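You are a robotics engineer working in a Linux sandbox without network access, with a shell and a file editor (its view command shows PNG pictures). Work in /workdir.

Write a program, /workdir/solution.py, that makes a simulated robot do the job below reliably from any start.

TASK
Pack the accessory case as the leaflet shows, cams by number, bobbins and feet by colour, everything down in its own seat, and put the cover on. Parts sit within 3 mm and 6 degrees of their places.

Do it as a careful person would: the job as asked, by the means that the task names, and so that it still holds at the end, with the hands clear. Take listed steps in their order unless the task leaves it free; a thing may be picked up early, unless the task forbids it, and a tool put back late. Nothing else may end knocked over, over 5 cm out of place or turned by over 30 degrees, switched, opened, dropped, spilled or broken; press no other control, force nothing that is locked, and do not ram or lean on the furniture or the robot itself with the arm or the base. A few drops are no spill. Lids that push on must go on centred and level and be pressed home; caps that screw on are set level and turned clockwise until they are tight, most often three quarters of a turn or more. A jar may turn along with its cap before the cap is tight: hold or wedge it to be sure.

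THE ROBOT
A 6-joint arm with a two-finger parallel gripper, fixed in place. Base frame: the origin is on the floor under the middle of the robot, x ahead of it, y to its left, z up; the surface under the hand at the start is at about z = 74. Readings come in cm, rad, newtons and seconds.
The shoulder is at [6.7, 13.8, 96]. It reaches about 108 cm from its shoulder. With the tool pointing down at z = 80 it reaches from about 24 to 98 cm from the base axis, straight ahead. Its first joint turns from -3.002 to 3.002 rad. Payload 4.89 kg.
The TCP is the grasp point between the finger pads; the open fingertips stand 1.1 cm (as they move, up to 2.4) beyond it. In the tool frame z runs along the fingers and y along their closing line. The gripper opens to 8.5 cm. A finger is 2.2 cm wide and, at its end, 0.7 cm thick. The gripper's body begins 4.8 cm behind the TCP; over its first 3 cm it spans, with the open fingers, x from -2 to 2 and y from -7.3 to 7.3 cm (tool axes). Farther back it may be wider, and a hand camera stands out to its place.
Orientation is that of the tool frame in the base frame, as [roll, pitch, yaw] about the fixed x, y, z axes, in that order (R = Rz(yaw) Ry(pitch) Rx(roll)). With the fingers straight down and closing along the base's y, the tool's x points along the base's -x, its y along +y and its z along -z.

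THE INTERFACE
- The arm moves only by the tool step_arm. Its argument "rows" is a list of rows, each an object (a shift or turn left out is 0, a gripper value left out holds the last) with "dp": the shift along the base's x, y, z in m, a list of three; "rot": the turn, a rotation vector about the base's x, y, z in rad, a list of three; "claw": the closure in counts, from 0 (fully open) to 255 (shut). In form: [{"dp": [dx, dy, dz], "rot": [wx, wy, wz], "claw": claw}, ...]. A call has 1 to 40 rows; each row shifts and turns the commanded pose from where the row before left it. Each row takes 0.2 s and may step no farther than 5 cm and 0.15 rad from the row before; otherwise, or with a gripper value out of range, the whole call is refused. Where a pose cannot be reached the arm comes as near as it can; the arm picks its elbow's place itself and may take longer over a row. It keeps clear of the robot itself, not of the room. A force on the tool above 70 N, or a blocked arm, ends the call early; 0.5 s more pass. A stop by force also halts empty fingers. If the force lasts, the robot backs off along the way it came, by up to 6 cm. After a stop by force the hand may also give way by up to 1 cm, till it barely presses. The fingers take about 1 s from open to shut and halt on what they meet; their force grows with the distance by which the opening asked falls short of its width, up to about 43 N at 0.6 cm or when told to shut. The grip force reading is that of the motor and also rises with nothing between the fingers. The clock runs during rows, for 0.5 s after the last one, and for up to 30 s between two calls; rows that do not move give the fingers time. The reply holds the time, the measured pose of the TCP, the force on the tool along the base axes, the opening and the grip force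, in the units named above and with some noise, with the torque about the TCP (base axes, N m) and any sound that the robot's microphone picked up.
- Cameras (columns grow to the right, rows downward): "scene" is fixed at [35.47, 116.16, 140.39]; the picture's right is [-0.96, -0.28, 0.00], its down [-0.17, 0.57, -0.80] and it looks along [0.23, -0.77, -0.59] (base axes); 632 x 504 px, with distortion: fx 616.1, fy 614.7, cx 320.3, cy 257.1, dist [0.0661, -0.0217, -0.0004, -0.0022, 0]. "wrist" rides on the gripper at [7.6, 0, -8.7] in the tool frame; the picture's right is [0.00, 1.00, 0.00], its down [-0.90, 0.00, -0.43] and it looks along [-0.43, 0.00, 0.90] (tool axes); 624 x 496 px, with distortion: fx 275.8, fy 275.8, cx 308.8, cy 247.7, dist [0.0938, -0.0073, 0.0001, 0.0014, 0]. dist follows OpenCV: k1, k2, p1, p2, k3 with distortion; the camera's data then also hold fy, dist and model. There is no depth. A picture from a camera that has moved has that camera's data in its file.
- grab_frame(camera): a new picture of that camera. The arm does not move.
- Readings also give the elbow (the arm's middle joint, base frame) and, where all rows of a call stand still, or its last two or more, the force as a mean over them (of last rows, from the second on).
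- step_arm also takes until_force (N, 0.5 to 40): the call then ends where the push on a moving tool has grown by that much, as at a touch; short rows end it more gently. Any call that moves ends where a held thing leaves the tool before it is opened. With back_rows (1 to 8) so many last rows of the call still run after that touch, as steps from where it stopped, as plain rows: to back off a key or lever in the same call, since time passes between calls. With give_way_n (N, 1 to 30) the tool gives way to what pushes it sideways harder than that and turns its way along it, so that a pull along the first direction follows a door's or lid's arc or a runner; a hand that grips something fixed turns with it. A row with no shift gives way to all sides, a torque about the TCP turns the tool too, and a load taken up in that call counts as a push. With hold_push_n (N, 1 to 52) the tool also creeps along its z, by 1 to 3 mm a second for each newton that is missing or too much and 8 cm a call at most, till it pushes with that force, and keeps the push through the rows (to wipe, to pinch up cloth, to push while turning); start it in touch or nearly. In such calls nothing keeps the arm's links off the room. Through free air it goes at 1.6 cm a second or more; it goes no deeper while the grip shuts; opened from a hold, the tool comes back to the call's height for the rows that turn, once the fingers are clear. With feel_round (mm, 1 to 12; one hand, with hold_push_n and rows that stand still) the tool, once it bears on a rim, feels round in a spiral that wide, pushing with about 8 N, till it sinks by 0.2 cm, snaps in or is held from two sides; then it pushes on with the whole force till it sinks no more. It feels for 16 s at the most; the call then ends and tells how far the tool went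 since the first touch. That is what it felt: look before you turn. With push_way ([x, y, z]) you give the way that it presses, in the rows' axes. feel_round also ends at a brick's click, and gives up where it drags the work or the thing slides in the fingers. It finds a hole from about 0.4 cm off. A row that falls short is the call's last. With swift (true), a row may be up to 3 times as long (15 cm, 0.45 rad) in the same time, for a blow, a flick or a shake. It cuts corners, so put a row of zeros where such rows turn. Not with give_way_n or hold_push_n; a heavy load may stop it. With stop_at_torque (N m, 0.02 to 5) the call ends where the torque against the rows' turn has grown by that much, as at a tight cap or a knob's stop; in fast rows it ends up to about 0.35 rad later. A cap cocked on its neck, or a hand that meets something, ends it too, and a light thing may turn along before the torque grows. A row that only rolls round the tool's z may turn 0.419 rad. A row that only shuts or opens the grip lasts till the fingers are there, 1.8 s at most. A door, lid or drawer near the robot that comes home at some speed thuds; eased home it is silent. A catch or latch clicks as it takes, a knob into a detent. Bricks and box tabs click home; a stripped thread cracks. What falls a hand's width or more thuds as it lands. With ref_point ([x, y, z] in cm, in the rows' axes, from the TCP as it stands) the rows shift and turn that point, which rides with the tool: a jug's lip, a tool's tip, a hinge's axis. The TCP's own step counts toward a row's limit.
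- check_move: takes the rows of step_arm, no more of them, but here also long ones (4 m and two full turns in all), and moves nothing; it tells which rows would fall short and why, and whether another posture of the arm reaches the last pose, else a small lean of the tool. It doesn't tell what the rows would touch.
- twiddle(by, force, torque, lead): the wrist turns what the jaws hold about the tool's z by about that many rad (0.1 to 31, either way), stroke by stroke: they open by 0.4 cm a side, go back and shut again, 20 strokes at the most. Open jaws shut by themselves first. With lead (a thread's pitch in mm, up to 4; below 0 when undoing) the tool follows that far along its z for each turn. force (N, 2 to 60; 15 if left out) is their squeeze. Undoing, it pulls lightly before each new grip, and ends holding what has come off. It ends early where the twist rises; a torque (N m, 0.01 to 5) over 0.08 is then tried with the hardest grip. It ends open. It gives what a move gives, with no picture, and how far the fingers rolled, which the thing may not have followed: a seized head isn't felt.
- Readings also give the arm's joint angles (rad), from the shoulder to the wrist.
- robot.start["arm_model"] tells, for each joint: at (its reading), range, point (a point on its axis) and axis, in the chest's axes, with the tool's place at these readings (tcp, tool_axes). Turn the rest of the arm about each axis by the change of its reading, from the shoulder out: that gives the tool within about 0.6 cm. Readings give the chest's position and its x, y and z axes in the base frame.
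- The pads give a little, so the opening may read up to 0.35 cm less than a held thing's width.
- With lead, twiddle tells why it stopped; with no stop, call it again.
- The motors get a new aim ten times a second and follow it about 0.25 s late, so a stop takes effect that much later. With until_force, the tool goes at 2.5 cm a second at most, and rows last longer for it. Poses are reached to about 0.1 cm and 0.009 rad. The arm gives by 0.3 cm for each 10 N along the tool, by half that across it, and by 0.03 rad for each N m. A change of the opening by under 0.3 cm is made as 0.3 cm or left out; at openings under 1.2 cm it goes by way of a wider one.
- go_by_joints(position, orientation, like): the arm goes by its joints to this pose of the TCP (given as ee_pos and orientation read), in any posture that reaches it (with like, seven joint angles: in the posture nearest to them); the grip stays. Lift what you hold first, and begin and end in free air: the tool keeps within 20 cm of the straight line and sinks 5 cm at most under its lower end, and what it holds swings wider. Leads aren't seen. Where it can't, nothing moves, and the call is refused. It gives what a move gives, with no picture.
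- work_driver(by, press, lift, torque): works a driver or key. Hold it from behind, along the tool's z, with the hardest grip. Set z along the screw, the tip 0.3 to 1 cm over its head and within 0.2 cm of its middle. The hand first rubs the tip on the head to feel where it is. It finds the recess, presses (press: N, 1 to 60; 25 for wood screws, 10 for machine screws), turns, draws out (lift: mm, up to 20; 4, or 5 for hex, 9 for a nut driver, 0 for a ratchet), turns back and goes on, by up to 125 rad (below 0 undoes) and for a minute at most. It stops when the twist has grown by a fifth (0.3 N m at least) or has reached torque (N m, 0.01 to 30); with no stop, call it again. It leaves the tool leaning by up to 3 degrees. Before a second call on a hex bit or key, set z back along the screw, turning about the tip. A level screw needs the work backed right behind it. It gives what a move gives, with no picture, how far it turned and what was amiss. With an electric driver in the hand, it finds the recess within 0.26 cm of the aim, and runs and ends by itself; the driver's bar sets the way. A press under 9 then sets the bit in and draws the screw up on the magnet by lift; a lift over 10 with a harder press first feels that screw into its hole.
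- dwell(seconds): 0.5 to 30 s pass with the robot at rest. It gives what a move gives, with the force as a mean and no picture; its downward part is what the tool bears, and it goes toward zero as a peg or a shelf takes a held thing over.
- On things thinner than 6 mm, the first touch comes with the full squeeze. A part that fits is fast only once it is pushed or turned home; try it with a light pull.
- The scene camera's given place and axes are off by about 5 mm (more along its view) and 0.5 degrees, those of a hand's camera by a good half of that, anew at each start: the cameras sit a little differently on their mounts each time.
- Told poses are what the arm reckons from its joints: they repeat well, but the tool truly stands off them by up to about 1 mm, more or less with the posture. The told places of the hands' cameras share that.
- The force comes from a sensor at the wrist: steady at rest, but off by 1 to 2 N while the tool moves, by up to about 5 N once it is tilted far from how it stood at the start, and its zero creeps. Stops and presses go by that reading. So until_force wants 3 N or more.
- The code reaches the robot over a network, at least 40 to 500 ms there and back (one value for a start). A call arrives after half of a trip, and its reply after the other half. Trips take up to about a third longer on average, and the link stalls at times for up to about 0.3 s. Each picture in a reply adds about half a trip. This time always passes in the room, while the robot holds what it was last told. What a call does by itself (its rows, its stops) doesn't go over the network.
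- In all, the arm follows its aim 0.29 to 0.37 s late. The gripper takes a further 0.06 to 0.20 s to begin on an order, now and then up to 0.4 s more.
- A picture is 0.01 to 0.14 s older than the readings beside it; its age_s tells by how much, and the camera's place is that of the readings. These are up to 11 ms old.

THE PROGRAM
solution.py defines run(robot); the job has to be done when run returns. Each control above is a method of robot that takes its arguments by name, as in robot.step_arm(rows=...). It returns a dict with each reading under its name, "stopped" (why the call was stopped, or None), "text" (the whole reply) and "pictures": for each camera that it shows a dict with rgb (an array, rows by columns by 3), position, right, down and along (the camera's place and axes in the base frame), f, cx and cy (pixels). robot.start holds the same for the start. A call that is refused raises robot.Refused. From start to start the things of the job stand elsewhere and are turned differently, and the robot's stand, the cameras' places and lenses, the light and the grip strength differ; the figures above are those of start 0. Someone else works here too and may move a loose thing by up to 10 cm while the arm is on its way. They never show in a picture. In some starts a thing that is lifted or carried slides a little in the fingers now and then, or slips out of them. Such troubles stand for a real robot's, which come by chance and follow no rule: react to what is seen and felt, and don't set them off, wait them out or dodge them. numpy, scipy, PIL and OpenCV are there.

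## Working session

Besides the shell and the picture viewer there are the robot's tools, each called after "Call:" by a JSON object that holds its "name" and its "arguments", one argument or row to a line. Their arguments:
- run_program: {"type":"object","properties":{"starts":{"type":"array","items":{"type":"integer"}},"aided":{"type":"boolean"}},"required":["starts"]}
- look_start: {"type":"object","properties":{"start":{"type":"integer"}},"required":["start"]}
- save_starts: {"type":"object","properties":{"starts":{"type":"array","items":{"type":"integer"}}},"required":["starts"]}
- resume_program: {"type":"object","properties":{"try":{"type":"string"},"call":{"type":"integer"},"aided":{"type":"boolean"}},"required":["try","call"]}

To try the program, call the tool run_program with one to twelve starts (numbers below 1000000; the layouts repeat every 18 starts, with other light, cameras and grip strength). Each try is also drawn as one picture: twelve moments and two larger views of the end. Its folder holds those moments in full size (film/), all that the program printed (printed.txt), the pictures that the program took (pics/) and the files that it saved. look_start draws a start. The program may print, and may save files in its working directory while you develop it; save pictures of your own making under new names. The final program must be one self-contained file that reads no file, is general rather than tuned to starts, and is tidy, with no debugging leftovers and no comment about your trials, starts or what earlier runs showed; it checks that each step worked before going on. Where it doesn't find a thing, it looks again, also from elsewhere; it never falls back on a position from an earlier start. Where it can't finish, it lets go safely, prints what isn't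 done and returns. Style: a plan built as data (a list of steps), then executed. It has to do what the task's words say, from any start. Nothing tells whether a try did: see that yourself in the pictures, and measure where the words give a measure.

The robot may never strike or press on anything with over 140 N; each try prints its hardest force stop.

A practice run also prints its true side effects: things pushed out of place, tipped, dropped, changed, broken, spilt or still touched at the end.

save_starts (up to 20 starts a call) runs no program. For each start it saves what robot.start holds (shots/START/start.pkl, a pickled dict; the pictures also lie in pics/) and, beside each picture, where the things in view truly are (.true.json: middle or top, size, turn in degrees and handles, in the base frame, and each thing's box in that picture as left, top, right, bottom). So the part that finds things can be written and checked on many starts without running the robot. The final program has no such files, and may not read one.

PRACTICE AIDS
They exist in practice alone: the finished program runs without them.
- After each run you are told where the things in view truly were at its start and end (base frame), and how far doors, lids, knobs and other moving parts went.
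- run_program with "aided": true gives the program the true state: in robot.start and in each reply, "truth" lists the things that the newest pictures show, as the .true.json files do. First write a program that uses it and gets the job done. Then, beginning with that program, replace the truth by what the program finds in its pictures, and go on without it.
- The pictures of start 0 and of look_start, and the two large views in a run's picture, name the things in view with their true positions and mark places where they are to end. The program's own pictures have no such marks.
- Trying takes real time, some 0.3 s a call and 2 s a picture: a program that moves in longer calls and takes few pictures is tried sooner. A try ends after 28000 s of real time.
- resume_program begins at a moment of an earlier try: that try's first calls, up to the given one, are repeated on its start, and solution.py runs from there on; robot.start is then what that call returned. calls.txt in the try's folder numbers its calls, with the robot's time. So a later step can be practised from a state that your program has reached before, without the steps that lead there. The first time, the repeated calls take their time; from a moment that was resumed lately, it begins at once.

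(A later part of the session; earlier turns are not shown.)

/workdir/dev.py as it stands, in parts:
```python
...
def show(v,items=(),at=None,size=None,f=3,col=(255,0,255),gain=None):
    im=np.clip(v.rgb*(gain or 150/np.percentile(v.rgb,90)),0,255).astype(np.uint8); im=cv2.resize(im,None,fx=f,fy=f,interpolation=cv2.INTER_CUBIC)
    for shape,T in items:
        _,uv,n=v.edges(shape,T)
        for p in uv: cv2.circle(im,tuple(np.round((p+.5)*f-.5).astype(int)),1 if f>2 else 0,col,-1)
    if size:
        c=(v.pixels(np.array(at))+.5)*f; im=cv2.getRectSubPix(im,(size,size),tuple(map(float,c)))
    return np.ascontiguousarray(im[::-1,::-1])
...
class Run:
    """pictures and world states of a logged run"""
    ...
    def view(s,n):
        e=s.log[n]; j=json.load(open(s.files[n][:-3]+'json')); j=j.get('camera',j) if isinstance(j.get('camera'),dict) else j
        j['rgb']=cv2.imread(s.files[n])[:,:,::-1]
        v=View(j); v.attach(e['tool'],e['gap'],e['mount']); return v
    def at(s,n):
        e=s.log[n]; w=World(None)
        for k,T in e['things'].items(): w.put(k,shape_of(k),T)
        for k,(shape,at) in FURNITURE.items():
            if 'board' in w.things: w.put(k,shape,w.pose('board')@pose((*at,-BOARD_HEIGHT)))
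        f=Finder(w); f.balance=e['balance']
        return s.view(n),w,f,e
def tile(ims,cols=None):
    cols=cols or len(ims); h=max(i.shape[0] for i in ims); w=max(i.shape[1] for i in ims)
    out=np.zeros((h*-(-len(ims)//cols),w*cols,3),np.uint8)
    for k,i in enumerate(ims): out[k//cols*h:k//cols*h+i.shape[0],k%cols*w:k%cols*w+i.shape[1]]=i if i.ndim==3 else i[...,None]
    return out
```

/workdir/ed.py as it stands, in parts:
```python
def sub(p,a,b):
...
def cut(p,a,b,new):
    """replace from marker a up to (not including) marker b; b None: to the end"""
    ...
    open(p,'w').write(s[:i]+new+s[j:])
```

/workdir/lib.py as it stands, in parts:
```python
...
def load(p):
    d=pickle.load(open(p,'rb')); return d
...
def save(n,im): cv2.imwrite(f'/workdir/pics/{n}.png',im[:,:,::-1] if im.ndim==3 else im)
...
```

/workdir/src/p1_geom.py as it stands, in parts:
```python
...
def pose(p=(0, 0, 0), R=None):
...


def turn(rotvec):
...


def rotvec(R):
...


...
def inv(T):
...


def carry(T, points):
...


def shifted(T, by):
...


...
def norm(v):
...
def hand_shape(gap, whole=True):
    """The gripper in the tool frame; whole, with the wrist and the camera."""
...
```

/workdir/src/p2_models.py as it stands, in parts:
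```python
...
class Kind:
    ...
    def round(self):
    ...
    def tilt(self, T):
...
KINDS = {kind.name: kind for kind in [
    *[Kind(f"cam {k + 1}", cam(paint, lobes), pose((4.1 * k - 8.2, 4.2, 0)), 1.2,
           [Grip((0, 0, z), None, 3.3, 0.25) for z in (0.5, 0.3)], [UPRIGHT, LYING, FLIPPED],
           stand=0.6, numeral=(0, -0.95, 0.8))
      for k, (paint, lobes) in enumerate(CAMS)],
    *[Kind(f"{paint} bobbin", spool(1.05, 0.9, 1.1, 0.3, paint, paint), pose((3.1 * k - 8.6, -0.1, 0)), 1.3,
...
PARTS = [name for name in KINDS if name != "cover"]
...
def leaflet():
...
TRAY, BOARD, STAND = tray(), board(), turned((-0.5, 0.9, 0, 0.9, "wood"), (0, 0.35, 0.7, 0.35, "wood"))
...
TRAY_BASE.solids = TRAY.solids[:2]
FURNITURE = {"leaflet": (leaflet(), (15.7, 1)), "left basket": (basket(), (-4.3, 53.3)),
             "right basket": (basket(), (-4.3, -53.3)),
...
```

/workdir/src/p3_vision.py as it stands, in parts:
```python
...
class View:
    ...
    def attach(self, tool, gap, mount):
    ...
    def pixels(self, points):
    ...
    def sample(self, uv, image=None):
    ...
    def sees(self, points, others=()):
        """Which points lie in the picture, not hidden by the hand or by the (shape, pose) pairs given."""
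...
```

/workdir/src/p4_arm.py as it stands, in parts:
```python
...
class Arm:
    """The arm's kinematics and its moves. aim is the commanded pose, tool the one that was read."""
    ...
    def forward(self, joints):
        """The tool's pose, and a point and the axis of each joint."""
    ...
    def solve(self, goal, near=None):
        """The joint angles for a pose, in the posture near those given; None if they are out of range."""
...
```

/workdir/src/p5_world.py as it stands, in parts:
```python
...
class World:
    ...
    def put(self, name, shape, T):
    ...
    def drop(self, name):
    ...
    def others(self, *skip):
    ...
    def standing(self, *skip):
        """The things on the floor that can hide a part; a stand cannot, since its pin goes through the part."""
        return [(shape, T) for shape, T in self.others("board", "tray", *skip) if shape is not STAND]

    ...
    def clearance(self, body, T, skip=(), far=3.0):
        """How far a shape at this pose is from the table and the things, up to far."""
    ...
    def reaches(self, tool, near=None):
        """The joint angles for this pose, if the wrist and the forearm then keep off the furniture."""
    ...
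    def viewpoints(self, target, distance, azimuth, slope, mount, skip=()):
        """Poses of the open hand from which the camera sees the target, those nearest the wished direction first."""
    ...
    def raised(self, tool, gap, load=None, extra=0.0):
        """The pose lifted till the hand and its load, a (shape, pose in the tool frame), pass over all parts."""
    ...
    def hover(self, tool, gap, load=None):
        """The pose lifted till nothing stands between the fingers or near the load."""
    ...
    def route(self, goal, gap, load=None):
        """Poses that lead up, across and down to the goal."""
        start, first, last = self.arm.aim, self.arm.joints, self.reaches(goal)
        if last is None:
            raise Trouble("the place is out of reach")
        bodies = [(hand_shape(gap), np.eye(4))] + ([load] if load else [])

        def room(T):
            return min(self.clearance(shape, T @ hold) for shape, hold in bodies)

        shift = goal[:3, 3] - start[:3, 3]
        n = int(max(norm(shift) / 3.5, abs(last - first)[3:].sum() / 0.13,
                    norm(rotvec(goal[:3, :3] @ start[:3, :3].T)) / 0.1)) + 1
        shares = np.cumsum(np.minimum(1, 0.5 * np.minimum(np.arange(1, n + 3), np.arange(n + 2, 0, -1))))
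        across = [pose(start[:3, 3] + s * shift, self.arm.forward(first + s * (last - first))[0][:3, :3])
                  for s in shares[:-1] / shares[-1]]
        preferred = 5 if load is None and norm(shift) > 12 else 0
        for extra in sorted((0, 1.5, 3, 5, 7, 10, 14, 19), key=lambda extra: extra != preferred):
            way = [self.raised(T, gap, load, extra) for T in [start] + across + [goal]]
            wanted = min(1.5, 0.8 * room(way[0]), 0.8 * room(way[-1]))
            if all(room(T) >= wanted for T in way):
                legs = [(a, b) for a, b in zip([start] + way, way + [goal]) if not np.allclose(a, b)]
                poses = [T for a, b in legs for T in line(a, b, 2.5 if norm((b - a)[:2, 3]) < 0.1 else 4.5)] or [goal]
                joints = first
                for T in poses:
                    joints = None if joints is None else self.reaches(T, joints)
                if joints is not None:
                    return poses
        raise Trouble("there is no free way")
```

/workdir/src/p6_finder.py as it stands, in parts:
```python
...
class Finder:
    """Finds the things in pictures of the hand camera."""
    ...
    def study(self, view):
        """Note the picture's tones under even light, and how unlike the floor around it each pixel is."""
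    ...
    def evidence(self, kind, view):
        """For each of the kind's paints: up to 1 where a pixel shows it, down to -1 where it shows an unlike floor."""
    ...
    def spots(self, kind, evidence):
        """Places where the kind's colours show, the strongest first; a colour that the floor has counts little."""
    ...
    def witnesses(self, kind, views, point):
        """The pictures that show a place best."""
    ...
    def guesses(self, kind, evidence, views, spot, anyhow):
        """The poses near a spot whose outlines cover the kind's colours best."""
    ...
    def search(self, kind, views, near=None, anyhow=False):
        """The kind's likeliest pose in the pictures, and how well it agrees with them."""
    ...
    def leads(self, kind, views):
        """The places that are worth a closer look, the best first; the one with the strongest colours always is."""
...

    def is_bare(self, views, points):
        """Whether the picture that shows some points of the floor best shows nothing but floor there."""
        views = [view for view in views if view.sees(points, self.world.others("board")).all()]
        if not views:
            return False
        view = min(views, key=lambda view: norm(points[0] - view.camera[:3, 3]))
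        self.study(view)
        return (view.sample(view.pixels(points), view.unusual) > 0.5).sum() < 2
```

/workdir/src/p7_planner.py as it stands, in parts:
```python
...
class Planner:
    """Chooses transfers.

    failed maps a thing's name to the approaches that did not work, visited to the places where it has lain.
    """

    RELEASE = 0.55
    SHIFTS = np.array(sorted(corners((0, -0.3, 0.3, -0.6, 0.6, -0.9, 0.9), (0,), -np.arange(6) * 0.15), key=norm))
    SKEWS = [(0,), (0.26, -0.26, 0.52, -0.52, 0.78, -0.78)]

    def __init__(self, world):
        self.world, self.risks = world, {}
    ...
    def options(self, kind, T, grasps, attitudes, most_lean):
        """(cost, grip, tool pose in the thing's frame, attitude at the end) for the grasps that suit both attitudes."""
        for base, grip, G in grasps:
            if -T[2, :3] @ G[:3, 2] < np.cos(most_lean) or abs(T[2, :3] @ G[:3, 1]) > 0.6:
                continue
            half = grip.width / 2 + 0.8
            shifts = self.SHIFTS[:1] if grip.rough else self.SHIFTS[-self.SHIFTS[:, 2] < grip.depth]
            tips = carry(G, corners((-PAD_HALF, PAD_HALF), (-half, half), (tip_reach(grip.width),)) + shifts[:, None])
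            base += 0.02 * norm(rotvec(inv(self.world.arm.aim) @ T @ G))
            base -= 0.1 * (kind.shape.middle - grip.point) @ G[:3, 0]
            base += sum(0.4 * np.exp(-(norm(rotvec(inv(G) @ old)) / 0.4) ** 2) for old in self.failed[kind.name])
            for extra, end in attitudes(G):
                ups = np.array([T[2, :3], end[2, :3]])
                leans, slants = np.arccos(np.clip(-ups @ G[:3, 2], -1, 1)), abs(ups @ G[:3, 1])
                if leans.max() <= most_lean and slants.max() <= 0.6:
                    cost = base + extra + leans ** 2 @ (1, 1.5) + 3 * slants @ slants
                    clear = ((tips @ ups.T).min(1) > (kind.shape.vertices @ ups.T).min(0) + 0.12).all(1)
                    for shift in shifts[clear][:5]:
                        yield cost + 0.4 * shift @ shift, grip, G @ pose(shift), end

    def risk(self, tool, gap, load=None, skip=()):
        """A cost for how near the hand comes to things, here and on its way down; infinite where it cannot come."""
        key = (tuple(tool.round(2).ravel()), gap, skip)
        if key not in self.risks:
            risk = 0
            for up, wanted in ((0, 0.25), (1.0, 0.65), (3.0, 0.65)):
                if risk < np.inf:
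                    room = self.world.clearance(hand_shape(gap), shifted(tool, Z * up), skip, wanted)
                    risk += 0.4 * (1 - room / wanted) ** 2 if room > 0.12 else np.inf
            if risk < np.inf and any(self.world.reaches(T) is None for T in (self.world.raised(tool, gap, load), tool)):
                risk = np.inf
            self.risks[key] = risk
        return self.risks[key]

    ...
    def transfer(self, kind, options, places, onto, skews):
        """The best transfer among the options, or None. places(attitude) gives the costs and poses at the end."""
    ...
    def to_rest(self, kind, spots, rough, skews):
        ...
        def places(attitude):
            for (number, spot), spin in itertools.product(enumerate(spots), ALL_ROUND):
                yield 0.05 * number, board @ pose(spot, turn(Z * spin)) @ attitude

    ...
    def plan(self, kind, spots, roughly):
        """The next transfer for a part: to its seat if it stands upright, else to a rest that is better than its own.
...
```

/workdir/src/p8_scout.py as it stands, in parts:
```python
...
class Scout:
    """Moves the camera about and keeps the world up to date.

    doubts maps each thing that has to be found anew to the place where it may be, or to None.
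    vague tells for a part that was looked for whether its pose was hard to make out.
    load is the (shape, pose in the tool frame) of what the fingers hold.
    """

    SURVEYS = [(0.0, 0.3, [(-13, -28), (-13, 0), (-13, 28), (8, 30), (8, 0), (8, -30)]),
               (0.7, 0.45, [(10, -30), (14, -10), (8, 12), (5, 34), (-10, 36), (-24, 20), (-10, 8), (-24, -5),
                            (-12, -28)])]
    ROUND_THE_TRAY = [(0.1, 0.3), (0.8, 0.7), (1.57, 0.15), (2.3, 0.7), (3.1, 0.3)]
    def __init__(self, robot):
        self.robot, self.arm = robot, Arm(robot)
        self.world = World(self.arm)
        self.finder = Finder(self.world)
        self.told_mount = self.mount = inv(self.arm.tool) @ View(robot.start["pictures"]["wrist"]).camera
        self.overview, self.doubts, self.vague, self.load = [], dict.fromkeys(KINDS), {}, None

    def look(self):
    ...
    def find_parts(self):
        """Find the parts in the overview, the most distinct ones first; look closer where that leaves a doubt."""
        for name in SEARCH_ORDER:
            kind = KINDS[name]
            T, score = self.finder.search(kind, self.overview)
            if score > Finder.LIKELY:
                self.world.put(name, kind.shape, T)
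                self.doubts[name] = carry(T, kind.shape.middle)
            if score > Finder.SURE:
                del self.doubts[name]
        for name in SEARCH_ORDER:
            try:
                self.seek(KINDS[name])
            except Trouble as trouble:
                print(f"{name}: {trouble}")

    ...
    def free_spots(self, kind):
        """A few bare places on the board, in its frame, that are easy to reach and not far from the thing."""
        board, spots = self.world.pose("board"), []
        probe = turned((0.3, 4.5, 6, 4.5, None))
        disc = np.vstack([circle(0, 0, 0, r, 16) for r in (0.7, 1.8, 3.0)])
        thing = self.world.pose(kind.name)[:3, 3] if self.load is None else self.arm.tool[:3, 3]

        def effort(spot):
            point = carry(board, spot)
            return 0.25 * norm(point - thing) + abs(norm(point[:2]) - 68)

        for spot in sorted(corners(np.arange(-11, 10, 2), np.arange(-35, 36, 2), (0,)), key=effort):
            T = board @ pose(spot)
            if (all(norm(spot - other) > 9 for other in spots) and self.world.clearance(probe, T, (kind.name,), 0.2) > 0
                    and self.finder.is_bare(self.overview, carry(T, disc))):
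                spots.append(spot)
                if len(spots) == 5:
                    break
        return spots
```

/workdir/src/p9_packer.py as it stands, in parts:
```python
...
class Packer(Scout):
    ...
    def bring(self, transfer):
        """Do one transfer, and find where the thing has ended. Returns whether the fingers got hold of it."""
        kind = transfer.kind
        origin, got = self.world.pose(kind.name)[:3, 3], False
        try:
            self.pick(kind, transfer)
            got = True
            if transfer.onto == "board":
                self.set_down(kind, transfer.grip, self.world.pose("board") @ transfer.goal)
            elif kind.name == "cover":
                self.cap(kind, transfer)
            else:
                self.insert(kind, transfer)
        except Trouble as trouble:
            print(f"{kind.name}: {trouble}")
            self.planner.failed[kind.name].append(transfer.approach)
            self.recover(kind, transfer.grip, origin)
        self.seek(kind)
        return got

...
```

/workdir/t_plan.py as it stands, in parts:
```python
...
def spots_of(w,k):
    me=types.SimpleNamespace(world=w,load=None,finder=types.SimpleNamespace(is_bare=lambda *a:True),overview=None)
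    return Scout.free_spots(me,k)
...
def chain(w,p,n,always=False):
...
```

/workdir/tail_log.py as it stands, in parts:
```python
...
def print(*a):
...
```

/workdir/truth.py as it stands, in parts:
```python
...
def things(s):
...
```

View /workdir/pics/x.png

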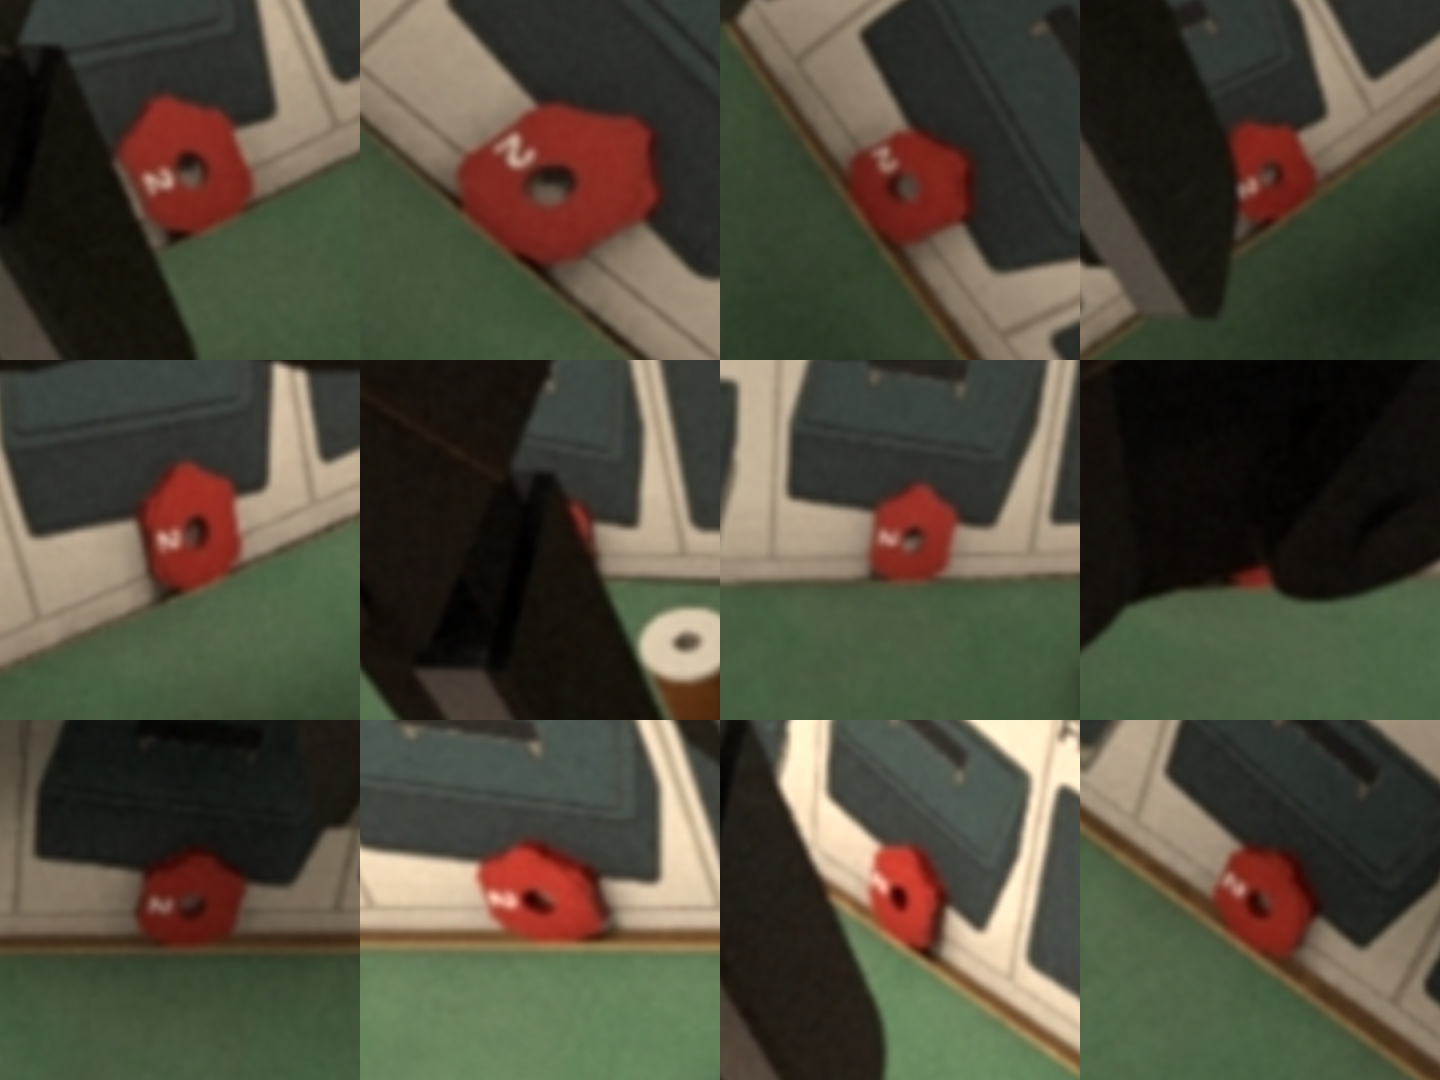

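```bash
cd /workdir && export OMP_NUM_THREADS=1 OPENBLAS_NUM_THREADS=1 && cat > t_x.py <<'EOF'
exec(open('/workdir/t_plan.py').read().split("if __name__")[0])
r=Run('027_start196'); P=np.array([86.6,10.4,75.9]); ims=[]; k=KINDS['cam 2']
v,w,f,e=r.at(84); vs=[r.view(n) for n in (74,76,78,80,82,84)]
print(w.pose('leaflet')[:3,3],w.pose('board')[:3,3])
ev={v:f.evidence(k,v) for v in vs}; print(f.spots(k,ev)[:5])
v=vs[4]; u=v.pixels(P).astype(int); print(v.free[u[1],u[0]],v.strange[u[1]+3,u[0]+3],v.unusual[u[1]+3,u[0]+3],ev[v][u[1]+3,u[0]+3])
for s in f.spots(k,ev)[:3]:
    wi=f.witnesses(k,vs,s); print(s,len(wi), wi and len(f.guesses(k,ev,wi,s,False)))
print(f.leads(k,vs))
lib.save('x',tile([show(v,f=1),(v.free*255).astype(np.uint8)[::-1,::-1],(v.strange*255).astype(np.uint8)[::-1,::-1],(ev[v][...,0]*127+128).astype(np.uint8)[::-1,::-1]],2))
r=Run('027_start194'); v,w,f,e=r.at(323)
st=pickle.load(open('shots/14/start.pkl','rb')); w.arm=Arm(types.SimpleNamespace(start=st))
print(e['tool'],w.arm.solve(e['tool']),w.arm.limits)
EOF
python t_x.py | cut -c1-250; sed -n 318,330p runs/027_start194/steps.txt | cut -c1-150;  grep -n "call 32[0-9] " runs/027_start194/steps.txt | cut -c1-150
```

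```text
[85.73 19.86 74.14] [70.03 18.89 75.34]
[array([87.06, 10.39, 75.62]), array([87.11,  9.77, 75.62]), array([87.47,  9.64, 75.62])]
True 0.99973196 0.99973196 [0.92]
[87.06 10.39 75.62] 0 []
[87.11  9.77 75.62] 0 []
[87.47  9.64 75.62] 0 []
[]
[[-0.52 -0.46  0.72 67.68]
 [-0.26  0.89  0.37 51.3 ]
 [-0.81  0.   -0.58 77.75]
 [ 0.    0.    0.    1.  ]] [0.54 1.01 1.66 3.62 1.62 0.04] [[-2.97  2.97]
 [-1.66  1.95]
 [ 0.03  2.86]
 [-1.15  4.76]
 [-2.97  2.97]
 [-3.05  3.05]]
      call 413 1 {} t872 [66.57 53.53 87.11] F [-0.1 -0.7  1. ] M [0.1  0.03 0.02] gap 8.48 0.1 None 
      call 415 22 {} t878 [68.96 50.72 87.11] F [ 0.3 -0.5  0.6] M [0.05 0.06 0.01] gap 8.48 0.0 None 
      call 417 1 {} t881 [68.95 50.73 87.11] F [ 0.1 -0.6  0.7] M [0.06 0.03 0.01] gap 2.2 0.1 None 
      call 418 24 {} t886 [67.91 51.31 84.89] F [0.8 0.3 1.2] M [-0.19  0.29  0.  ] gap 2.2 0.0 None 
      call 420 2 {} t888 [67.78 51.35 84.89] F [1.3 0.4 1.6] M [-0.23  0.35  0.03] gap 2.2 0.2 None 
      call 421 19 {'until_force': 6} t893 [67.74 51.37 77.63] F [0.4 0.  0.9] M [-0.16  0.24  0.03] gap 2.2 0.0 None 
      call 422 1 {} t894 [67.74 51.37 77.64] F [0.5 0.1 1.3] M [-0.17  0.24  0.  ] gap 0.88 23.9 None 
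      call 424 6 {'until_force': 12} t896 [67.75 51.38 78.65] F [ 0.6 -0.6  0.5] M [-0.07  0.22  0.09] gap 0.88 24.0 None 
      call 425 1 {} t898 [67.75 51.38 78.63] F [ 0.6 -0.6  0.8] M [-0.09  0.24  0.08] gap 0.88 23.7 None 
      call 426 8 {} t900 [67.84 51.41 84.81] F [0.3 0.1 0.8] M [-0.15  0.21 -0.02] gap 0.88 23.8 None 
      call 427 20 {'until_force': 4} t905 [67.9  51.39 77.62] F [0.5 0.  1.7] M [-0.18  0.28  0.03] gap 0.88 23.4 stopped in row 20: the force on the 
      call 428 1 {} t906 [67.9  51.39 77.63] F [ 0.3 -0.3  1.5] M [-0.15  0.29  0.04] gap 3.92 0.1 None 
      call 429 8 {'until_force': 12} t909 [67.9  51.43 79.15] F [1.1 0.3 0.8] M [-0.17  0.29  0.02] gap 3.92 0.1 None 
242:      call 320 2 {} t656 [67.66 51.33 85.04] F [ 0.4 -0.4 -0.2] M [-0.05  0.14  0.06] gap 2.16 0.0 None 
243:      call 321 19 {'until_force': 6} t661 [67.64 51.27 77.71] F [0.2 0.3 1.6] M [-0.2   0.32  0.  ] gap 2.16 0.0 None 
244:      call 322 1 {} t662 [67.64 51.27 77.71] F [0.5 0.4 1.8] M [-0.21  0.33  0.  ] gap 0.88 23.5 None 
245:      call 324 6 {'until_force': 12} t665 [67.66 51.29 78.68] F [0.3 0.3 0.3] M [-0.15  0.19 -0.04] gap 0.88 24.1 None 
246:      call 325 1 {} t666 [67.66 51.29 78.66] F [0.4 0.2 0.2] M [-0.13  0.2  -0.03] gap 0.88 23.9 None 
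247:      call 326 8 {} t668 [67.62 51.18 84.95] F [0.2 0.2 0.5] M [-0.14  0.21  0.  ] gap 0.88 23.9 None 
248:      call 327 20 {'until_force': 4} t673 [67.59 51.18 77.68] F [ 0.3 -0.6  1.9] M [-0.1   0.24  0.09] gap 0.88 23.4 stopped in row 19: the force 
249:      call 328 1 {} t675 [67.59 51.18 77.68] F [ 0.3 -0.4  1.2] M [-0.1   0.27  0.07] gap 3.92 0.0 None 
250:      call 329 8 {'until_force': 12} t677 [67.57 51.17 79.16] F [0.9 0.6 0.1] M [-0.16  0.2  -0.03] gap 3.92 0.1 None 
```

View /workdir/pics/x.png

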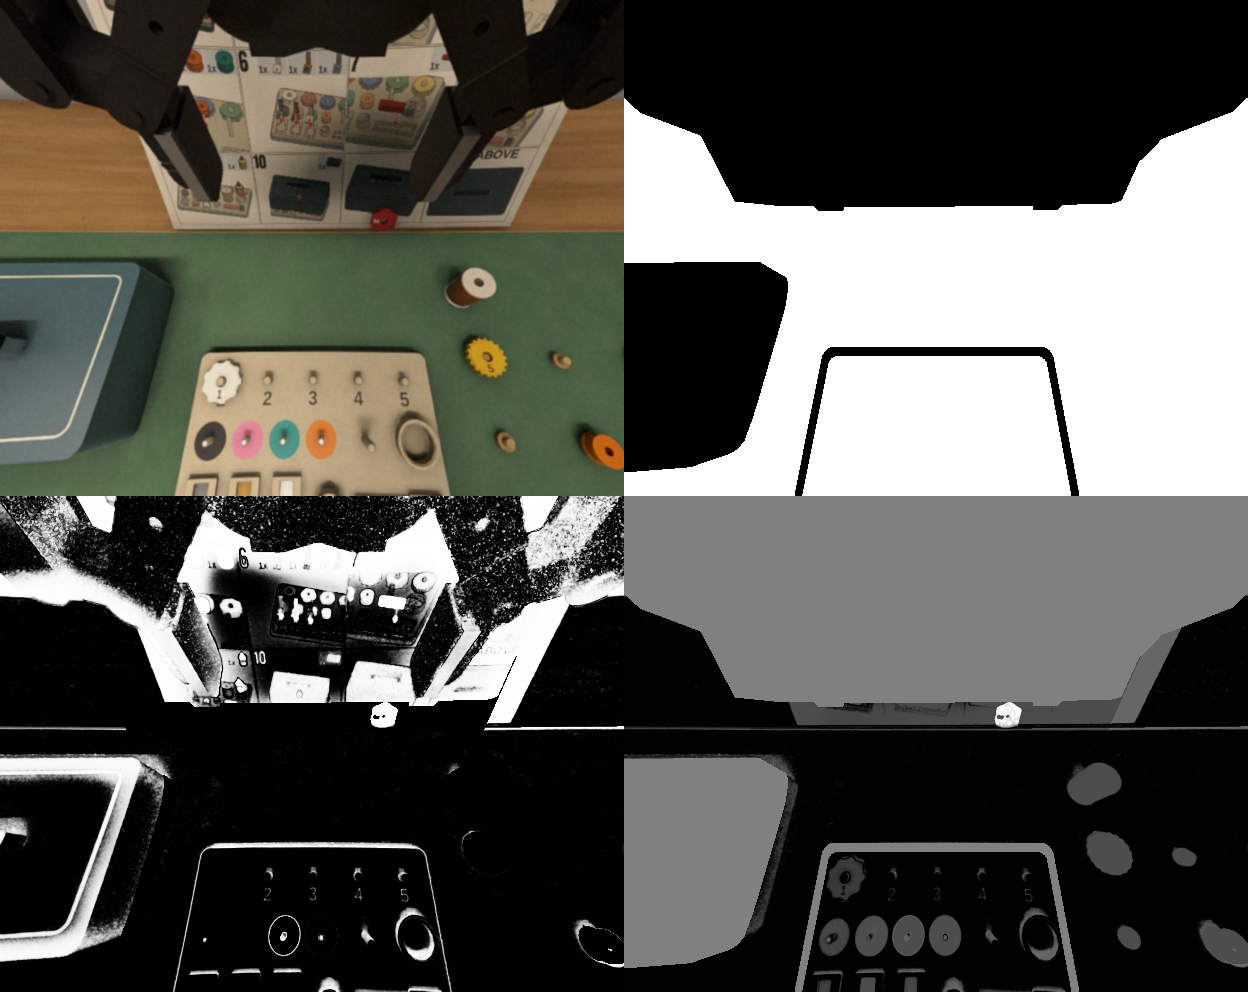

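```bash
cd /workdir && export OMP_NUM_THREADS=1 OPENBLAS_NUM_THREADS=1 && cat > t_x.py <<'EOF'
exec(open('/workdir/t_plan.py').read().split("if __name__")[0])
r=Run('027_start194'); ns=list(r.log); v,w,f,e=r.at(ns[12]); vs=[]
for n in ns[:11]:
    v=r.view(n); v.attach(v.tool,v.gap,e['mount']); vs.append(v)
v,w,f,e=r.at(319); k=KINDS['grey foot']
st=pickle.load(open('shots/14/start.pkl','rb')); w.arm=Arm(types.SimpleNamespace(start=st))
s=Scout.__new__(Scout); s.world,s.finder,s.overview,s.load=w,f,vs,None
w.arm.aim=r.log[314]['tool']
sp=s.free_spots(k); print([carry(w.pose('board'),p) for p in sp]); p=Planner(w); tr=p.plan(k,sp,False)
a=w.pose(k.name)@tr.approach; b=w.pose('board')@tr.goal@inv(tr.hold); print(a,b,w.arm.solve(a),w.arm.solve(b))
w.drop(k.name); load=(k.shape,tr.hold); start=shifted(a,Z); first=w.arm.solve(start); goal=w.hover(b,.88,load); last=w.reaches(goal)
print(first,last)
for extra in (0,3,7):
  j=first
  for sh in np.linspace(0,1,12):
    T=w.raised(pose(start[:3,3]+sh*(goal-start)[:3,3],w.arm.forward(first+sh*(last-first))[0][:3,:3]),.88,load,extra)
    j2=w.arm.solve(T,j); print(extra,T[:3,3],T[:3,2],j2,w.reaches(T,j) is not None,'%.1f'%w.clearance(hand_shape(.88),T)); j=j2 if j2 is not None else j
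EOF
python t_x.py | cut -c1-250
```

```text
[array([86.84, 25.01, 75.24]), array([86.84, 11.01, 75.24]), array([86.85, 35.01, 75.24])]
[[-0.52 -0.47  0.72 67.76]
 [-0.27  0.88  0.38 51.39]
 [-0.81 -0.   -0.58 77.73]
 [ 0.    0.    0.    1.  ]] [[-0.24 -0.97 -0.09 88.15]
 [-0.91  0.26 -0.33 26.01]
 [ 0.34 -0.   -0.94 78.86]
 [ 0.    0.    0.    1.  ]] [0.54 1.01 1.66 3.61 1.61 0.03] [ 0.24  1.31  0.36  1.5   1.88 -1.05]
[0.54 0.99 1.66 3.6  1.61 0.03] [ 0.24  1.3   0.22  1.34  1.88 -1.05]
0 [67.76 51.39 84.99] [ 0.72  0.38 -0.58] [0.54 0.86 1.69 3.5  1.61 0.03] True 3.0
0 [69.61 49.08 84.64] [ 0.68  0.31 -0.66] [ 0.51  0.83  1.67  3.35  1.64 -0.07] True 2.2
0 [71.46 46.77 85.09] [ 0.64  0.23 -0.73] [ 0.48  0.8   1.63  3.17  1.66 -0.17] True 1.5
0 [73.32 44.47 85.49] [ 0.58  0.16 -0.8 ] [ 0.45  0.77  1.58  2.99  1.68 -0.27] True 1.1
0 [75.17 42.16 85.8 ] [ 0.52  0.09 -0.85] [ 0.42  0.77  1.51  2.81  1.71 -0.37] True 0.9
0 [77.02 39.85 86.01] [ 0.45  0.01 -0.89] [ 0.39  0.78  1.42  2.63  1.73 -0.47] True 1.1
0 [78.88 37.54 86.13] [ 0.37 -0.05 -0.93] [ 0.37  0.8   1.31  2.45  1.75 -0.56] True 1.7
0 [80.73 35.24 86.15] [ 0.28 -0.12 -0.95] [ 0.34  0.84  1.19  2.27  1.78 -0.66] True 2.6
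0 [82.59 32.93 86.06] [ 0.19 -0.18 -0.96] [ 0.31  0.9   1.04  2.08  1.8  -0.76] True 3.0
0 [84.44 30.62 85.88] [ 0.1  -0.24 -0.97] [ 0.29  0.98  0.86  1.88  1.83 -0.86] True 3.0
0 [86.29 28.31 85.61] [ 0.01 -0.29 -0.96] [ 0.26  1.09  0.63  1.65  1.85 -0.95] True 3.0
0 [88.15 26.01 85.26] [-0.09 -0.33 -0.94] [ 0.24  1.29  0.22  1.34  1.88 -1.05] True 3.0
3 [67.76 51.39 87.99] [ 0.72  0.38 -0.58] [0.54 0.8  1.7  3.45 1.61 0.03] True 3.0
3 [69.61 49.08 87.64] [ 0.68  0.31 -0.66] [ 0.51  0.77  1.67  3.29  1.64 -0.07] True 3.0
3 [71.46 46.77 88.09] [ 0.64  0.23 -0.73] [ 0.48  0.74  1.63  3.12  1.66 -0.17] True 3.0
3 [73.32 44.47 88.49] [ 0.58  0.16 -0.8 ] [ 0.45  0.73  1.57  2.94  1.68 -0.27] True 3.0
3 [75.17 42.16 88.8 ] [ 0.52  0.09 -0.85] [ 0.42  0.72  1.49  2.76  1.71 -0.37] True 3.0
3 [77.02 39.85 89.01] [ 0.45  0.01 -0.89] [ 0.39  0.74  1.4   2.58  1.73 -0.47] True 3.0
3 [78.88 37.54 89.13] [ 0.37 -0.05 -0.93] [ 0.37  0.77  1.29  2.39  1.75 -0.56] True 3.0
3 [80.73 35.24 89.15] [ 0.28 -0.12 -0.95] [ 0.34  0.81  1.16  2.21  1.78 -0.66] True 3.0
3 [82.59 32.93 89.06] [ 0.19 -0.18 -0.96] [ 0.31  0.88  1.01  2.02  1.8  -0.76] True 3.0
3 [84.44 30.62 88.88] [ 0.1  -0.24 -0.97] [ 0.29  0.96  0.83  1.82  1.83 -0.86] True 3.0
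3 [86.29 28.31 88.61] [ 0.01 -0.29 -0.96] [ 0.26  1.08  0.58  1.59  1.85 -0.95] True 3.0
3 [88.15 26.01 88.26] [-0.09 -0.33 -0.94] None False 3.0
7 [67.76 51.39 91.99] [ 0.72  0.38 -0.58] [0.54 0.73 1.7  3.38 1.61 0.03] True 3.0
7 [69.61 49.08 91.64] [ 0.68  0.31 -0.66] [ 0.51  0.7   1.67  3.22  1.64 -0.07] True 3.0
7 [71.46 46.77 92.09] [ 0.64  0.23 -0.73] [ 0.48  0.68  1.62  3.04  1.66 -0.17] True 3.0
7 [73.32 44.47 92.49] [ 0.58  0.16 -0.8 ] [ 0.45  0.67  1.55  2.86  1.68 -0.27] True 3.0
7 [75.17 42.16 92.8 ] [ 0.52  0.09 -0.85] [ 0.42  0.67  1.47  2.68  1.71 -0.37] True 3.0
7 [77.02 39.85 93.01] [ 0.45  0.01 -0.89] [ 0.39  0.69  1.37  2.5   1.73 -0.47] True 3.0
7 [78.88 37.54 93.13] [ 0.37 -0.05 -0.93] [ 0.37  0.72  1.25  2.32  1.75 -0.56] True 3.0
7 [80.73 35.24 93.15] [ 0.28 -0.12 -0.95] [ 0.34  0.78  1.12  2.13  1.78 -0.66] True 3.0
7 [82.59 32.93 93.06] [ 0.19 -0.18 -0.96] [ 0.31  0.85  0.96  1.94  1.8  -0.76] True 3.0
7 [84.44 30.62 92.88] [ 0.1  -0.24 -0.97] [ 0.29  0.94  0.77  1.74  1.83 -0.86] True 3.0
7 [86.29 28.31 92.61] [ 0.01 -0.29 -0.96] [ 0.26  1.07  0.5   1.5   1.85 -0.95] True 3.0
7 [88.15 26.01 92.26] [-0.09 -0.33 -0.94] None False 3.0
```

```bash
cd /workdir && export OMP_NUM_THREADS=1 OPENBLAS_NUM_THREADS=1 && cat > e1.py <<'EOF'
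from ed import *
sub(5,'''        """The things on the floor that can hide a part; a stand cannot, since its pin goes through the part."""
        return [(shape, T) for shape, T in self.others("board", "tray", *skip) if shape is not STAND]''',
'''        """The things that can hide a part: not the leaflet, which is behind them all, nor the stands under them."""
        return [(shape, T) for shape, T in self.others("board", "tray", "leaflet", *skip) if shape is not STAND]''')
cut(5,'''        shares = np.cumsum(''','''            wanted = min(1.5''','''        shares = np.cumsum(np.minimum(1, 0.5 * np.minimum(np.arange(n + 3), np.arange(n + 3, 0, -1))))
        shares /= shares[-1]
        across = [pose(start[:3, 3] + s * shift, self.arm.forward(first + s * (last - first))[0][:3, :3])
                  for s in shares[1:-1]]
        level, arched = np.ones(len(shares)), np.minimum(1, 4 * np.minimum(shares, 1 - shares))
        preferred = 5 if load is None and norm(shift) > 12 else 0
        extras = sorted((0, 1.5, 3, 5, 7, 10, 14, 19), key=lambda extra: extra != preferred)
        for profile, extra in itertools.product((level, arched), extras):
            way = [self.raised(T, gap, load, lift) for T, lift in zip([start] + across + [goal], extra * profile)]
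''')
sub(7,'''            if risk < np.inf and any(self.world.reaches(T) is None for T in (self.world.raised(tool, gap, load), tool)):
                risk = np.inf''','''            ends = (self.world.raised(tool, gap, load, 2), tool)
            if risk < np.inf and any(self.world.reaches(T) is None for T in ends):
                risk = np.inf''')
sub(7,"failed maps a thing's name to the approaches that did not work","failed maps a thing's name to the transfers that did not work")
sub(7,'''            base += sum(0.4 * np.exp(-(norm(rotvec(inv(G) @ old)) / 0.4) ** 2) for old in self.failed[kind.name])''',
'''            for old in self.failed[kind.name]:
                base += 0.4 * np.exp(-(norm(rotvec(inv(G) @ old.approach)) / 0.4) ** 2)''')
sub(7,'''                yield 0.05 * number, board @ pose(spot, turn(Z * spin)) @ attitude''','''                tried = sum(old.onto == "board" and norm(old.goal[:3, 3] - spot) < 5 for old in self.failed[kind.name])
                yield 0.05 * number + 0.15 * tried, board @ pose(spot, turn(Z * spin)) @ attitude''')
sub(9,'self.planner.failed[kind.name].append(transfer.approach)','self.planner.failed[kind.name].append(transfer)')
cut(6,'''    def is_bare(self, views, points):''','''        return (view.sample(view.pixels(points), view.unusual) > 0.5).sum() < 2''','''    def is_bare(self, view, points, known):
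        """Whether a picture shows nothing at some points of the floor but the floor and the (shape, pose) pairs."""
        self.study(view)
        strange = points[view.sample(view.pixels(points), view.unusual) > 0.5]
''')
sub(6,'''        return (view.sample(view.pixels(points), view.unusual) > 0.5).sum() < 2''','''        return view.sees(points).all() and view.sees(strange, known).sum() < 2''')
sub(8,'''                    and self.finder.is_bare(self.overview, carry(T, disc))):''','''                    and any(self.finder.is_bare(view, carry(T, disc), self.first_seen) for view in self.overview)):''')
sub(8,'''        self.overview, self.doubts, self.vague, self.load = [], dict.fromkeys(KINDS), {}, None
''','''        self.overview, self.first_seen = [], []
        self.doubts, self.vague, self.load = dict.fromkeys(KINDS), {}, None
''')
sub(8,'''    doubts maps each thing''','''    overview holds the first pictures, and first_seen the (shape, pose) pairs of the parts that they show.
    doubts maps each thing''')
sub(8,'''                self.doubts[name] = carry(T, kind.shape.middle)
            if score > Finder.SURE:''','''                self.first_seen.append((kind.shape, T))
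                self.doubts[name] = carry(T, kind.shape.middle)
            if score > Finder.SURE:''')
sub(2,'(leaflet(), (15.7, 1))','(leaflet(), (15.9, 1))')
sub('/workdir/t_plan.py','overview=None)','overview=[0],first_seen=[])')
EOF
python e1.py; python - <<'EOF'
import glob,json
for s in range(18):
    T={}
    for f in glob.glob(f'/workdir/shots/{s}/**/*.true.json',recursive=True):
        j=json.load(open(f)); j=j if isinstance(j,list) else j.get('things',j)
        for t in j: T[t['name']]=t
    b=T.get('accessory case board'); l=T.get('accessory case leaflet')
    if b and l: print(s,[round(x-y,1) for x,y in zip(l['centre'],b['centre'])],l['size'],l['yaw'],b['size'])
EOF
```

```text
(no output)
```

```bash
cd /workdir && export OMP_NUM_THREADS=1 OPENBLAS_NUM_THREADS=1 && cat truth.py | head -20; grep -l leaflet -r shots/*/ | head -3; python - <<'EOF'
import pickle,glob
for d in sorted(glob.glob('/workdir/runs/027*')):
    log=pickle.load(open(d+'/log.pkl','rb')); T={}
    for e in log:
        for t in e['truth']: T[t['name']]=t
    b=T.get('accessory case board'); l=T.get('accessory case leaflet')
    if b and l: print(d[-3:],[round(x-y,1) for x,y in zip(l['centre'],b['centre'])],l['size'],l['yaw'],b['size'],(log[-1]['things']['board'][:3,3]-b['centre']).round(2))
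print(sorted(T))
EOF
```

```text
import json,glob,numpy as np
def things(s):
    out={}
    for cam in ('scene','wrist'):
        j=json.load(open(f'/workdir/shots/{s}/pics/000_{cam}.true.json'))
        for t in (j if isinstance(j,list) else j.get('things',j)):
            out[(t['name'],tuple(t['centre']))]=t
    return list(out.values())
if __name__=='__main__':
    for s in range(18):
        T=things(s); g=[t['centre'] for t in T if t['name'] in('stitch cam','wound bobbin')]
        g=np.array(g); c=(g.min(0)+g.max(0))/2
        print(s,'grid',c[:2],len(g),' | '.join('%s %.0f,%.0f,%.1f y%d%s'%(t['name'].split()[0][:4]+t['name'].split()[-1][:1],*t['centre'],t['yaw'],' T%d'%t['tilt'] if t['tilt'] else '') for t in T if t['name'] not in('stitch cam','wound bobbin')))
['glide foot', 'needle tube', 'oiler', 'race brush', 'roller foot', 'stitch cam', 'waxed thread reel', 'wound bobbin', 'zigzag foot']
```

```bash
cd /workdir && export OMP_NUM_THREADS=1 OPENBLAS_NUM_THREADS=1 && cat > t_x.py <<'EOF'
exec(open('/workdir/t_plan.py').read().split("if __name__")[0])
def scout(r,n,layout):
    ns=list(r.log); v,w0,f,e=r.at([m for m in ns if m>24][0]); vs=[]
    for m in ns[:11]:
        v=r.view(m); v.attach(v.tool,v.gap,e['mount']); vs.append(v)
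    v,w,f,e=r.at(n); st=pickle.load(open(f'shots/{layout}/start.pkl','rb')); w.arm=Arm(types.SimpleNamespace(start=st)); w.arm.aim=e['tool']
    s=Scout.__new__(Scout); s.world,s.finder,s.overview,s.load=w,f,vs,None; s.first_seen=[w0.things[p] for p in PARTS if p in w0.things]; s.mount=e['mount']
    return s,w,f
if __name__=='__main__':
  r=Run('027_start194'); s,w,f=scout(r,314,14); k=KINDS['grey foot']; t=time.time()
  sp=s.free_spots(k); print([carry(w.pose('board'),p) for p in sp],time.time()-t); p=Planner(w); tr=p.plan(k,sp,False)
  a=w.pose(k.name)@tr.approach; b=w.pose('board')@tr.goal@inv(tr.hold); print(a[:3,3],b[:3,3],w.arm.solve(a),w.arm.solve(b))
  r=Run('027_start196'); s,w,f=scout(r,84,16); k=KINDS['cam 2']; vs=[r.view(n) for n in (74,76,78,80,82,84)]
  print(f.leads(k,vs),f.leads(k,[r.view(n) for n in (64,66)]))
  P=f.leads(k,vs)[0]
  for az in (-.9,.9): print([T[:3,3] for T in itertools.islice(w.viewpoints(P,22,np.arctan2(P[1],P[0])+az,.5,s.mount,[k.name]),2)])
  for anyhow in (False,True):
    T,sc=f.search(k,[r.view(n) for n in (62,90)],P,anyhow); print(carry(T,k.shape.middle),np.degrees(k.tilt(T)),T[:3,2],sc)
  w.put(k.name,k.shape,T); p=Planner(w); chain(w,p,k.name,True)
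  T=pose((86.6,10.4,75.9),turn(-Y*np.radians(60)))@pose(-k.shape.middle); T=shifted(T,w.pose('board')[:3,3]-(70,19,75.2))
  w.put(k.name,k.shape,T); p=Planner(w); chain(w,p,k.name,True)
EOF
python t_x.py | cut -c1-250
```

```text
[array([68.85, 41.01, 75.24]), array([68.85, 53.01, 75.24]), array([86.84, 25.01, 75.24]), array([86.84, 11.01, 75.24]), array([86.85, 35.01, 75.24])] 0.4376027584075928
[68.67 51.04 78.19] [68.12 40.28 78.42] [0.43 1.01 0.97 1.83 1.29 2.97] [ 0.27  0.96  1.08  1.65  1.2  -2.42]
[array([86.85,  9.84, 75.73])] [array([86.77, 10.06, 75.78])]
[array([83.36, 13.27, 91.89]), array([84.64, 11.99, 94.26])]
[array([84.3 ,  5.66, 91.89]), array([85.26,  7.21, 94.26])]
[87.03 10.28 75.69] 90.00000000023773 [-0.93 -0.37 -0.  ] 0.4515549053406977
[86.52 10.15 76.04] 59.10037869906562 [-0.86 -0.06  0.51] 0.6819549848992784
    cam 2         board   tilt  59>  0 lean 59/ 0 room 0.19/0.31 open +1.00 yaw   19/  -0 [-0.6  -0.    2.04] w3.3 2.4s
    cam 2         tray    tilt   0>  0 lean  0/ 0 room 0.42/0.31 open +1.40 yaw  180/ -75 [0.   0.   2.04] w3.3 0.2s
    cam 2         board   tilt  60>  5 lean 45/10 room 0.12/0.34 open +1.40 yaw  180/ 180 [0.3  0.   2.19] w3.3 0.8s
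    cam 2         tray    tilt   0>  0 lean  0/ 0 room 0.42/0.31 open +1.40 yaw  180/  90 [0.   0.   2.04] w3.3 0.2s
```

```bash
cd /workdir && export OMP_NUM_THREADS=1 OPENBLAS_NUM_THREADS=1 && (timeout 550 python t_plan.py 0 1 2 3 4 5 6 7 8 | cut -c1-150 > /tmp/a.txt & timeout 550 python t_plan.py 9 10 11 12 13 14 15 16 17 | cut -c1-150 > /tmp/b.txt; wait); cat /tmp/a.txt /tmp/b.txt
```

```text
layout 0
    grey foot     tray    tilt   0>  0 lean  0/ 0 room 0.12/0.85 open +1.40 yaw  -87/-180 [0.   0.   1.88] w0.9 0.1s
    cover         tray    tilt   0>  0 lean 15/15 room 0.77/1.95 open +1.40 yaw  -90/ -90 [0.   0.   1.28] w1.6 0.2s
layout 1
    grey foot     board   tilt  99> 25 lean 54/20 room 0.17/0.81 open +1.40 yaw  -58/ -60 [-0.9   0.    2.08] w0.8 0.1s
    brush         tray    tilt   0>  0 lean  0/ 0 room 0.70/0.13 open +1.40 yaw  177/-180 [0.   0.   1.72] w6.0 0.2s
layout 2
    brass foot    tray    tilt   0>  0 lean  0/ 0 room 0.12/0.85 open +1.40 yaw  133/-180 [0.   0.   1.88] w0.9 0.1s
    white foot    tray    tilt   0>  0 lean 30/30 room 0.32/0.29 open +0.65 yaw -143/ -90 [-0.3   0.    2.08] w0.8 0.4s
layout 3
    grey foot     tray    tilt   0>  0 lean 15/15 room 0.21/0.69 open +1.40 yaw  144/  90 [-0.3   0.    2.08] w0.8 0.2s
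    brush         tray    tilt   0>  0 lean 15/15 room 0.40/0.20 open +1.40 yaw -124/  90 [-0.    0.    2.33] w1.0 0.3s
    cover         tray    tilt   0>  0 lean 30/30 room 0.65/1.82 open +1.40 yaw  -90/ -90 [0.   0.   1.28] w1.6 0.5s
layout 4
    grey foot     tray    tilt   0>  0 lean 15/15 room 0.38/0.27 open +1.40 yaw -136/   0 [0.   0.   1.58] w0.9 0.2s
    oiler         board   tilt  90> 85 lean 15/20 room 0.28/0.36 open +1.00 yaw -178/-165 [ 0.   -0.    1.65] w2.4 1.8s
    oiler         board   tilt  90> 15 lean 45/30 room 0.26/1.03 open +1.40 yaw   15/  15 [0.3 0.  1.8] w2.4 0.4s
layout 5
    cover         tray    tilt   0>  0 lean 15/15 room 0.77/1.94 open +1.40 yaw  -90/ -90 [0.   0.   1.28] w1.6 0.2s
layout 6
    brush         tray    tilt   0>  0 lean 15/15 room 0.40/0.20 open +1.40 yaw -144/  90 [-0.    0.    2.33] w1.0 0.2s
    needle tube   board   tilt  90> 85 lean 15/20 room 0.27/0.29 open +1.40 yaw  179/-165 [-0.   -0.    2.18] w1.4 1.0s
    needle tube   board   tilt  90>  5 lean 45/40 room 0.17/1.75 open +1.40 yaw -165/-165 [-0.6   0.    2.03] w1.5 0.4s
    cover         tray    tilt   0>  0 lean 30/30 room 0.65/1.83 open +1.40 yaw  -90/ -90 [0.   0.   1.28] w1.6 0.4s
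layout 7
    grey foot     board   tilt  94> 35 lean 19/40 room 0.18/0.79 open +1.40 yaw -169/-165 [0.3  0.   2.33] w0.9 0.1s
    cover         tray    tilt   0>  0 lean 15/15 room 0.77/1.94 open +1.40 yaw  -90/ -90 [0.   0.   1.28] w1.6 0.2s
layout 8
    brush         board   tilt  90> 30 lean 30/30 room 0.47/0.27 open +1.40 yaw  166/ 165 [0.6  0.   1.87] w6.0 0.2s
layout 9
    grey foot     tray    tilt   0>  0 lean 30/30 room 0.32/0.20 open +0.65 yaw -144/-180 [0.   0.   1.73] w0.9 0.3s
    white foot    tray    tilt   0>  0 lean  0/ 0 room 0.12/0.78 open +1.40 yaw  171/-180 [0.   0.   1.88] w0.9 0.1s
    cover         tray    tilt   0>  0 lean 15/15 room 0.77/1.95 open +1.40 yaw  -90/ -90 [0.   0.   1.28] w1.6 0.2s
layout 10
    grey foot     board   tilt  99> 90 lean  9/ 0 room 0.14/0.65 open +1.40 yaw -163/-165 [-0.3   0.    2.23] w0.8 0.2s
    grey foot     board   tilt  99> 25 lean 54/20 room 0.17/0.78 open +1.40 yaw   15/  15 [-0.9   0.    2.08] w0.8 0.1s
    reel          tray    tilt   0>  0 lean 15/15 room 0.73/0.69 open +1.40 yaw  178/ 180 [-0.   -0.    1.51] w3.0 2.0s
    cover         tray    tilt   0>  0 lean 30/30 room 0.65/1.82 open +1.40 yaw  -90/ -90 [0.   0.   1.28] w1.6 0.4s
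layout 11
    white foot    tray    tilt   0>  0 lean  0/ 0 room 0.12/0.78 open +1.40 yaw   97/-180 [0.   0.   1.88] w0.9 0.1s
    cover         tray    tilt   0>  0 lean 15/15 room 0.77/1.94 open +1.40 yaw  -90/ -90 [0.   0.   1.28] w1.6 0.1s
layout 12
    reel          tray    tilt   0>  0 lean 15/15 room 0.73/0.69 open +1.40 yaw  179/ 180 [-0.   -0.    1.51] w3.0 1.8s
    oiler         tray    tilt   0>  0 lean 15/15 room 0.70/0.29 open +1.40 yaw  137/ 120 [ 0.  -0.   1.8] w2.4 2.4s
    cover         tray    tilt   0>  0 lean 30/30 room 0.65/1.82 open +1.40 yaw  -90/ -90 [0.   0.   1.28] w1.6 0.4s
layout 13
    reel          tray    tilt   0>  0 lean 30/30 room 0.45/0.78 open +1.40 yaw -129/-135 [-0.   -0.    1.51] w3.0 4.9s
    cover         tray    tilt   0>  0 lean 30/30 room 0.65/1.82 open +1.40 yaw  -90/ -90 [0.   0.   1.28] w1.6 0.4s
layout 14
    white foot    tray    tilt   0>  0 lean  0/ 0 room 0.14/0.78 open +1.00 yaw    1/-180 [0.   0.   1.88] w0.9 0.1s
    cover         tray    tilt   0>  0 lean 15/15 room 0.77/1.95 open +1.40 yaw  -90/ -90 [0.   0.   1.28] w1.6 0.2s
layout 15
    cover         tray    tilt   0>  0 lean 30/30 room 0.65/1.82 open +1.40 yaw  -90/ -90 [0.   0.   1.28] w1.6 0.4s
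layout 16
layout 17
    brass foot    board   tilt  99> 95 lean 36/40 room 0.17/0.39 open +1.00 yaw -178/ 150 [0.9  0.   2.23] w0.8 1.0s
    brass foot    board   tilt  99> 25 lean 54/20 room 0.21/0.80 open +1.40 yaw  150/ 150 [-0.9   0.    2.08] w0.8 0.1s
    brush         tray    tilt   0>  0 lean 15/15 room 0.27/0.21 open +1.40 yaw  111/ -90 [0.   0.   2.33] w1.0 0.2s
```

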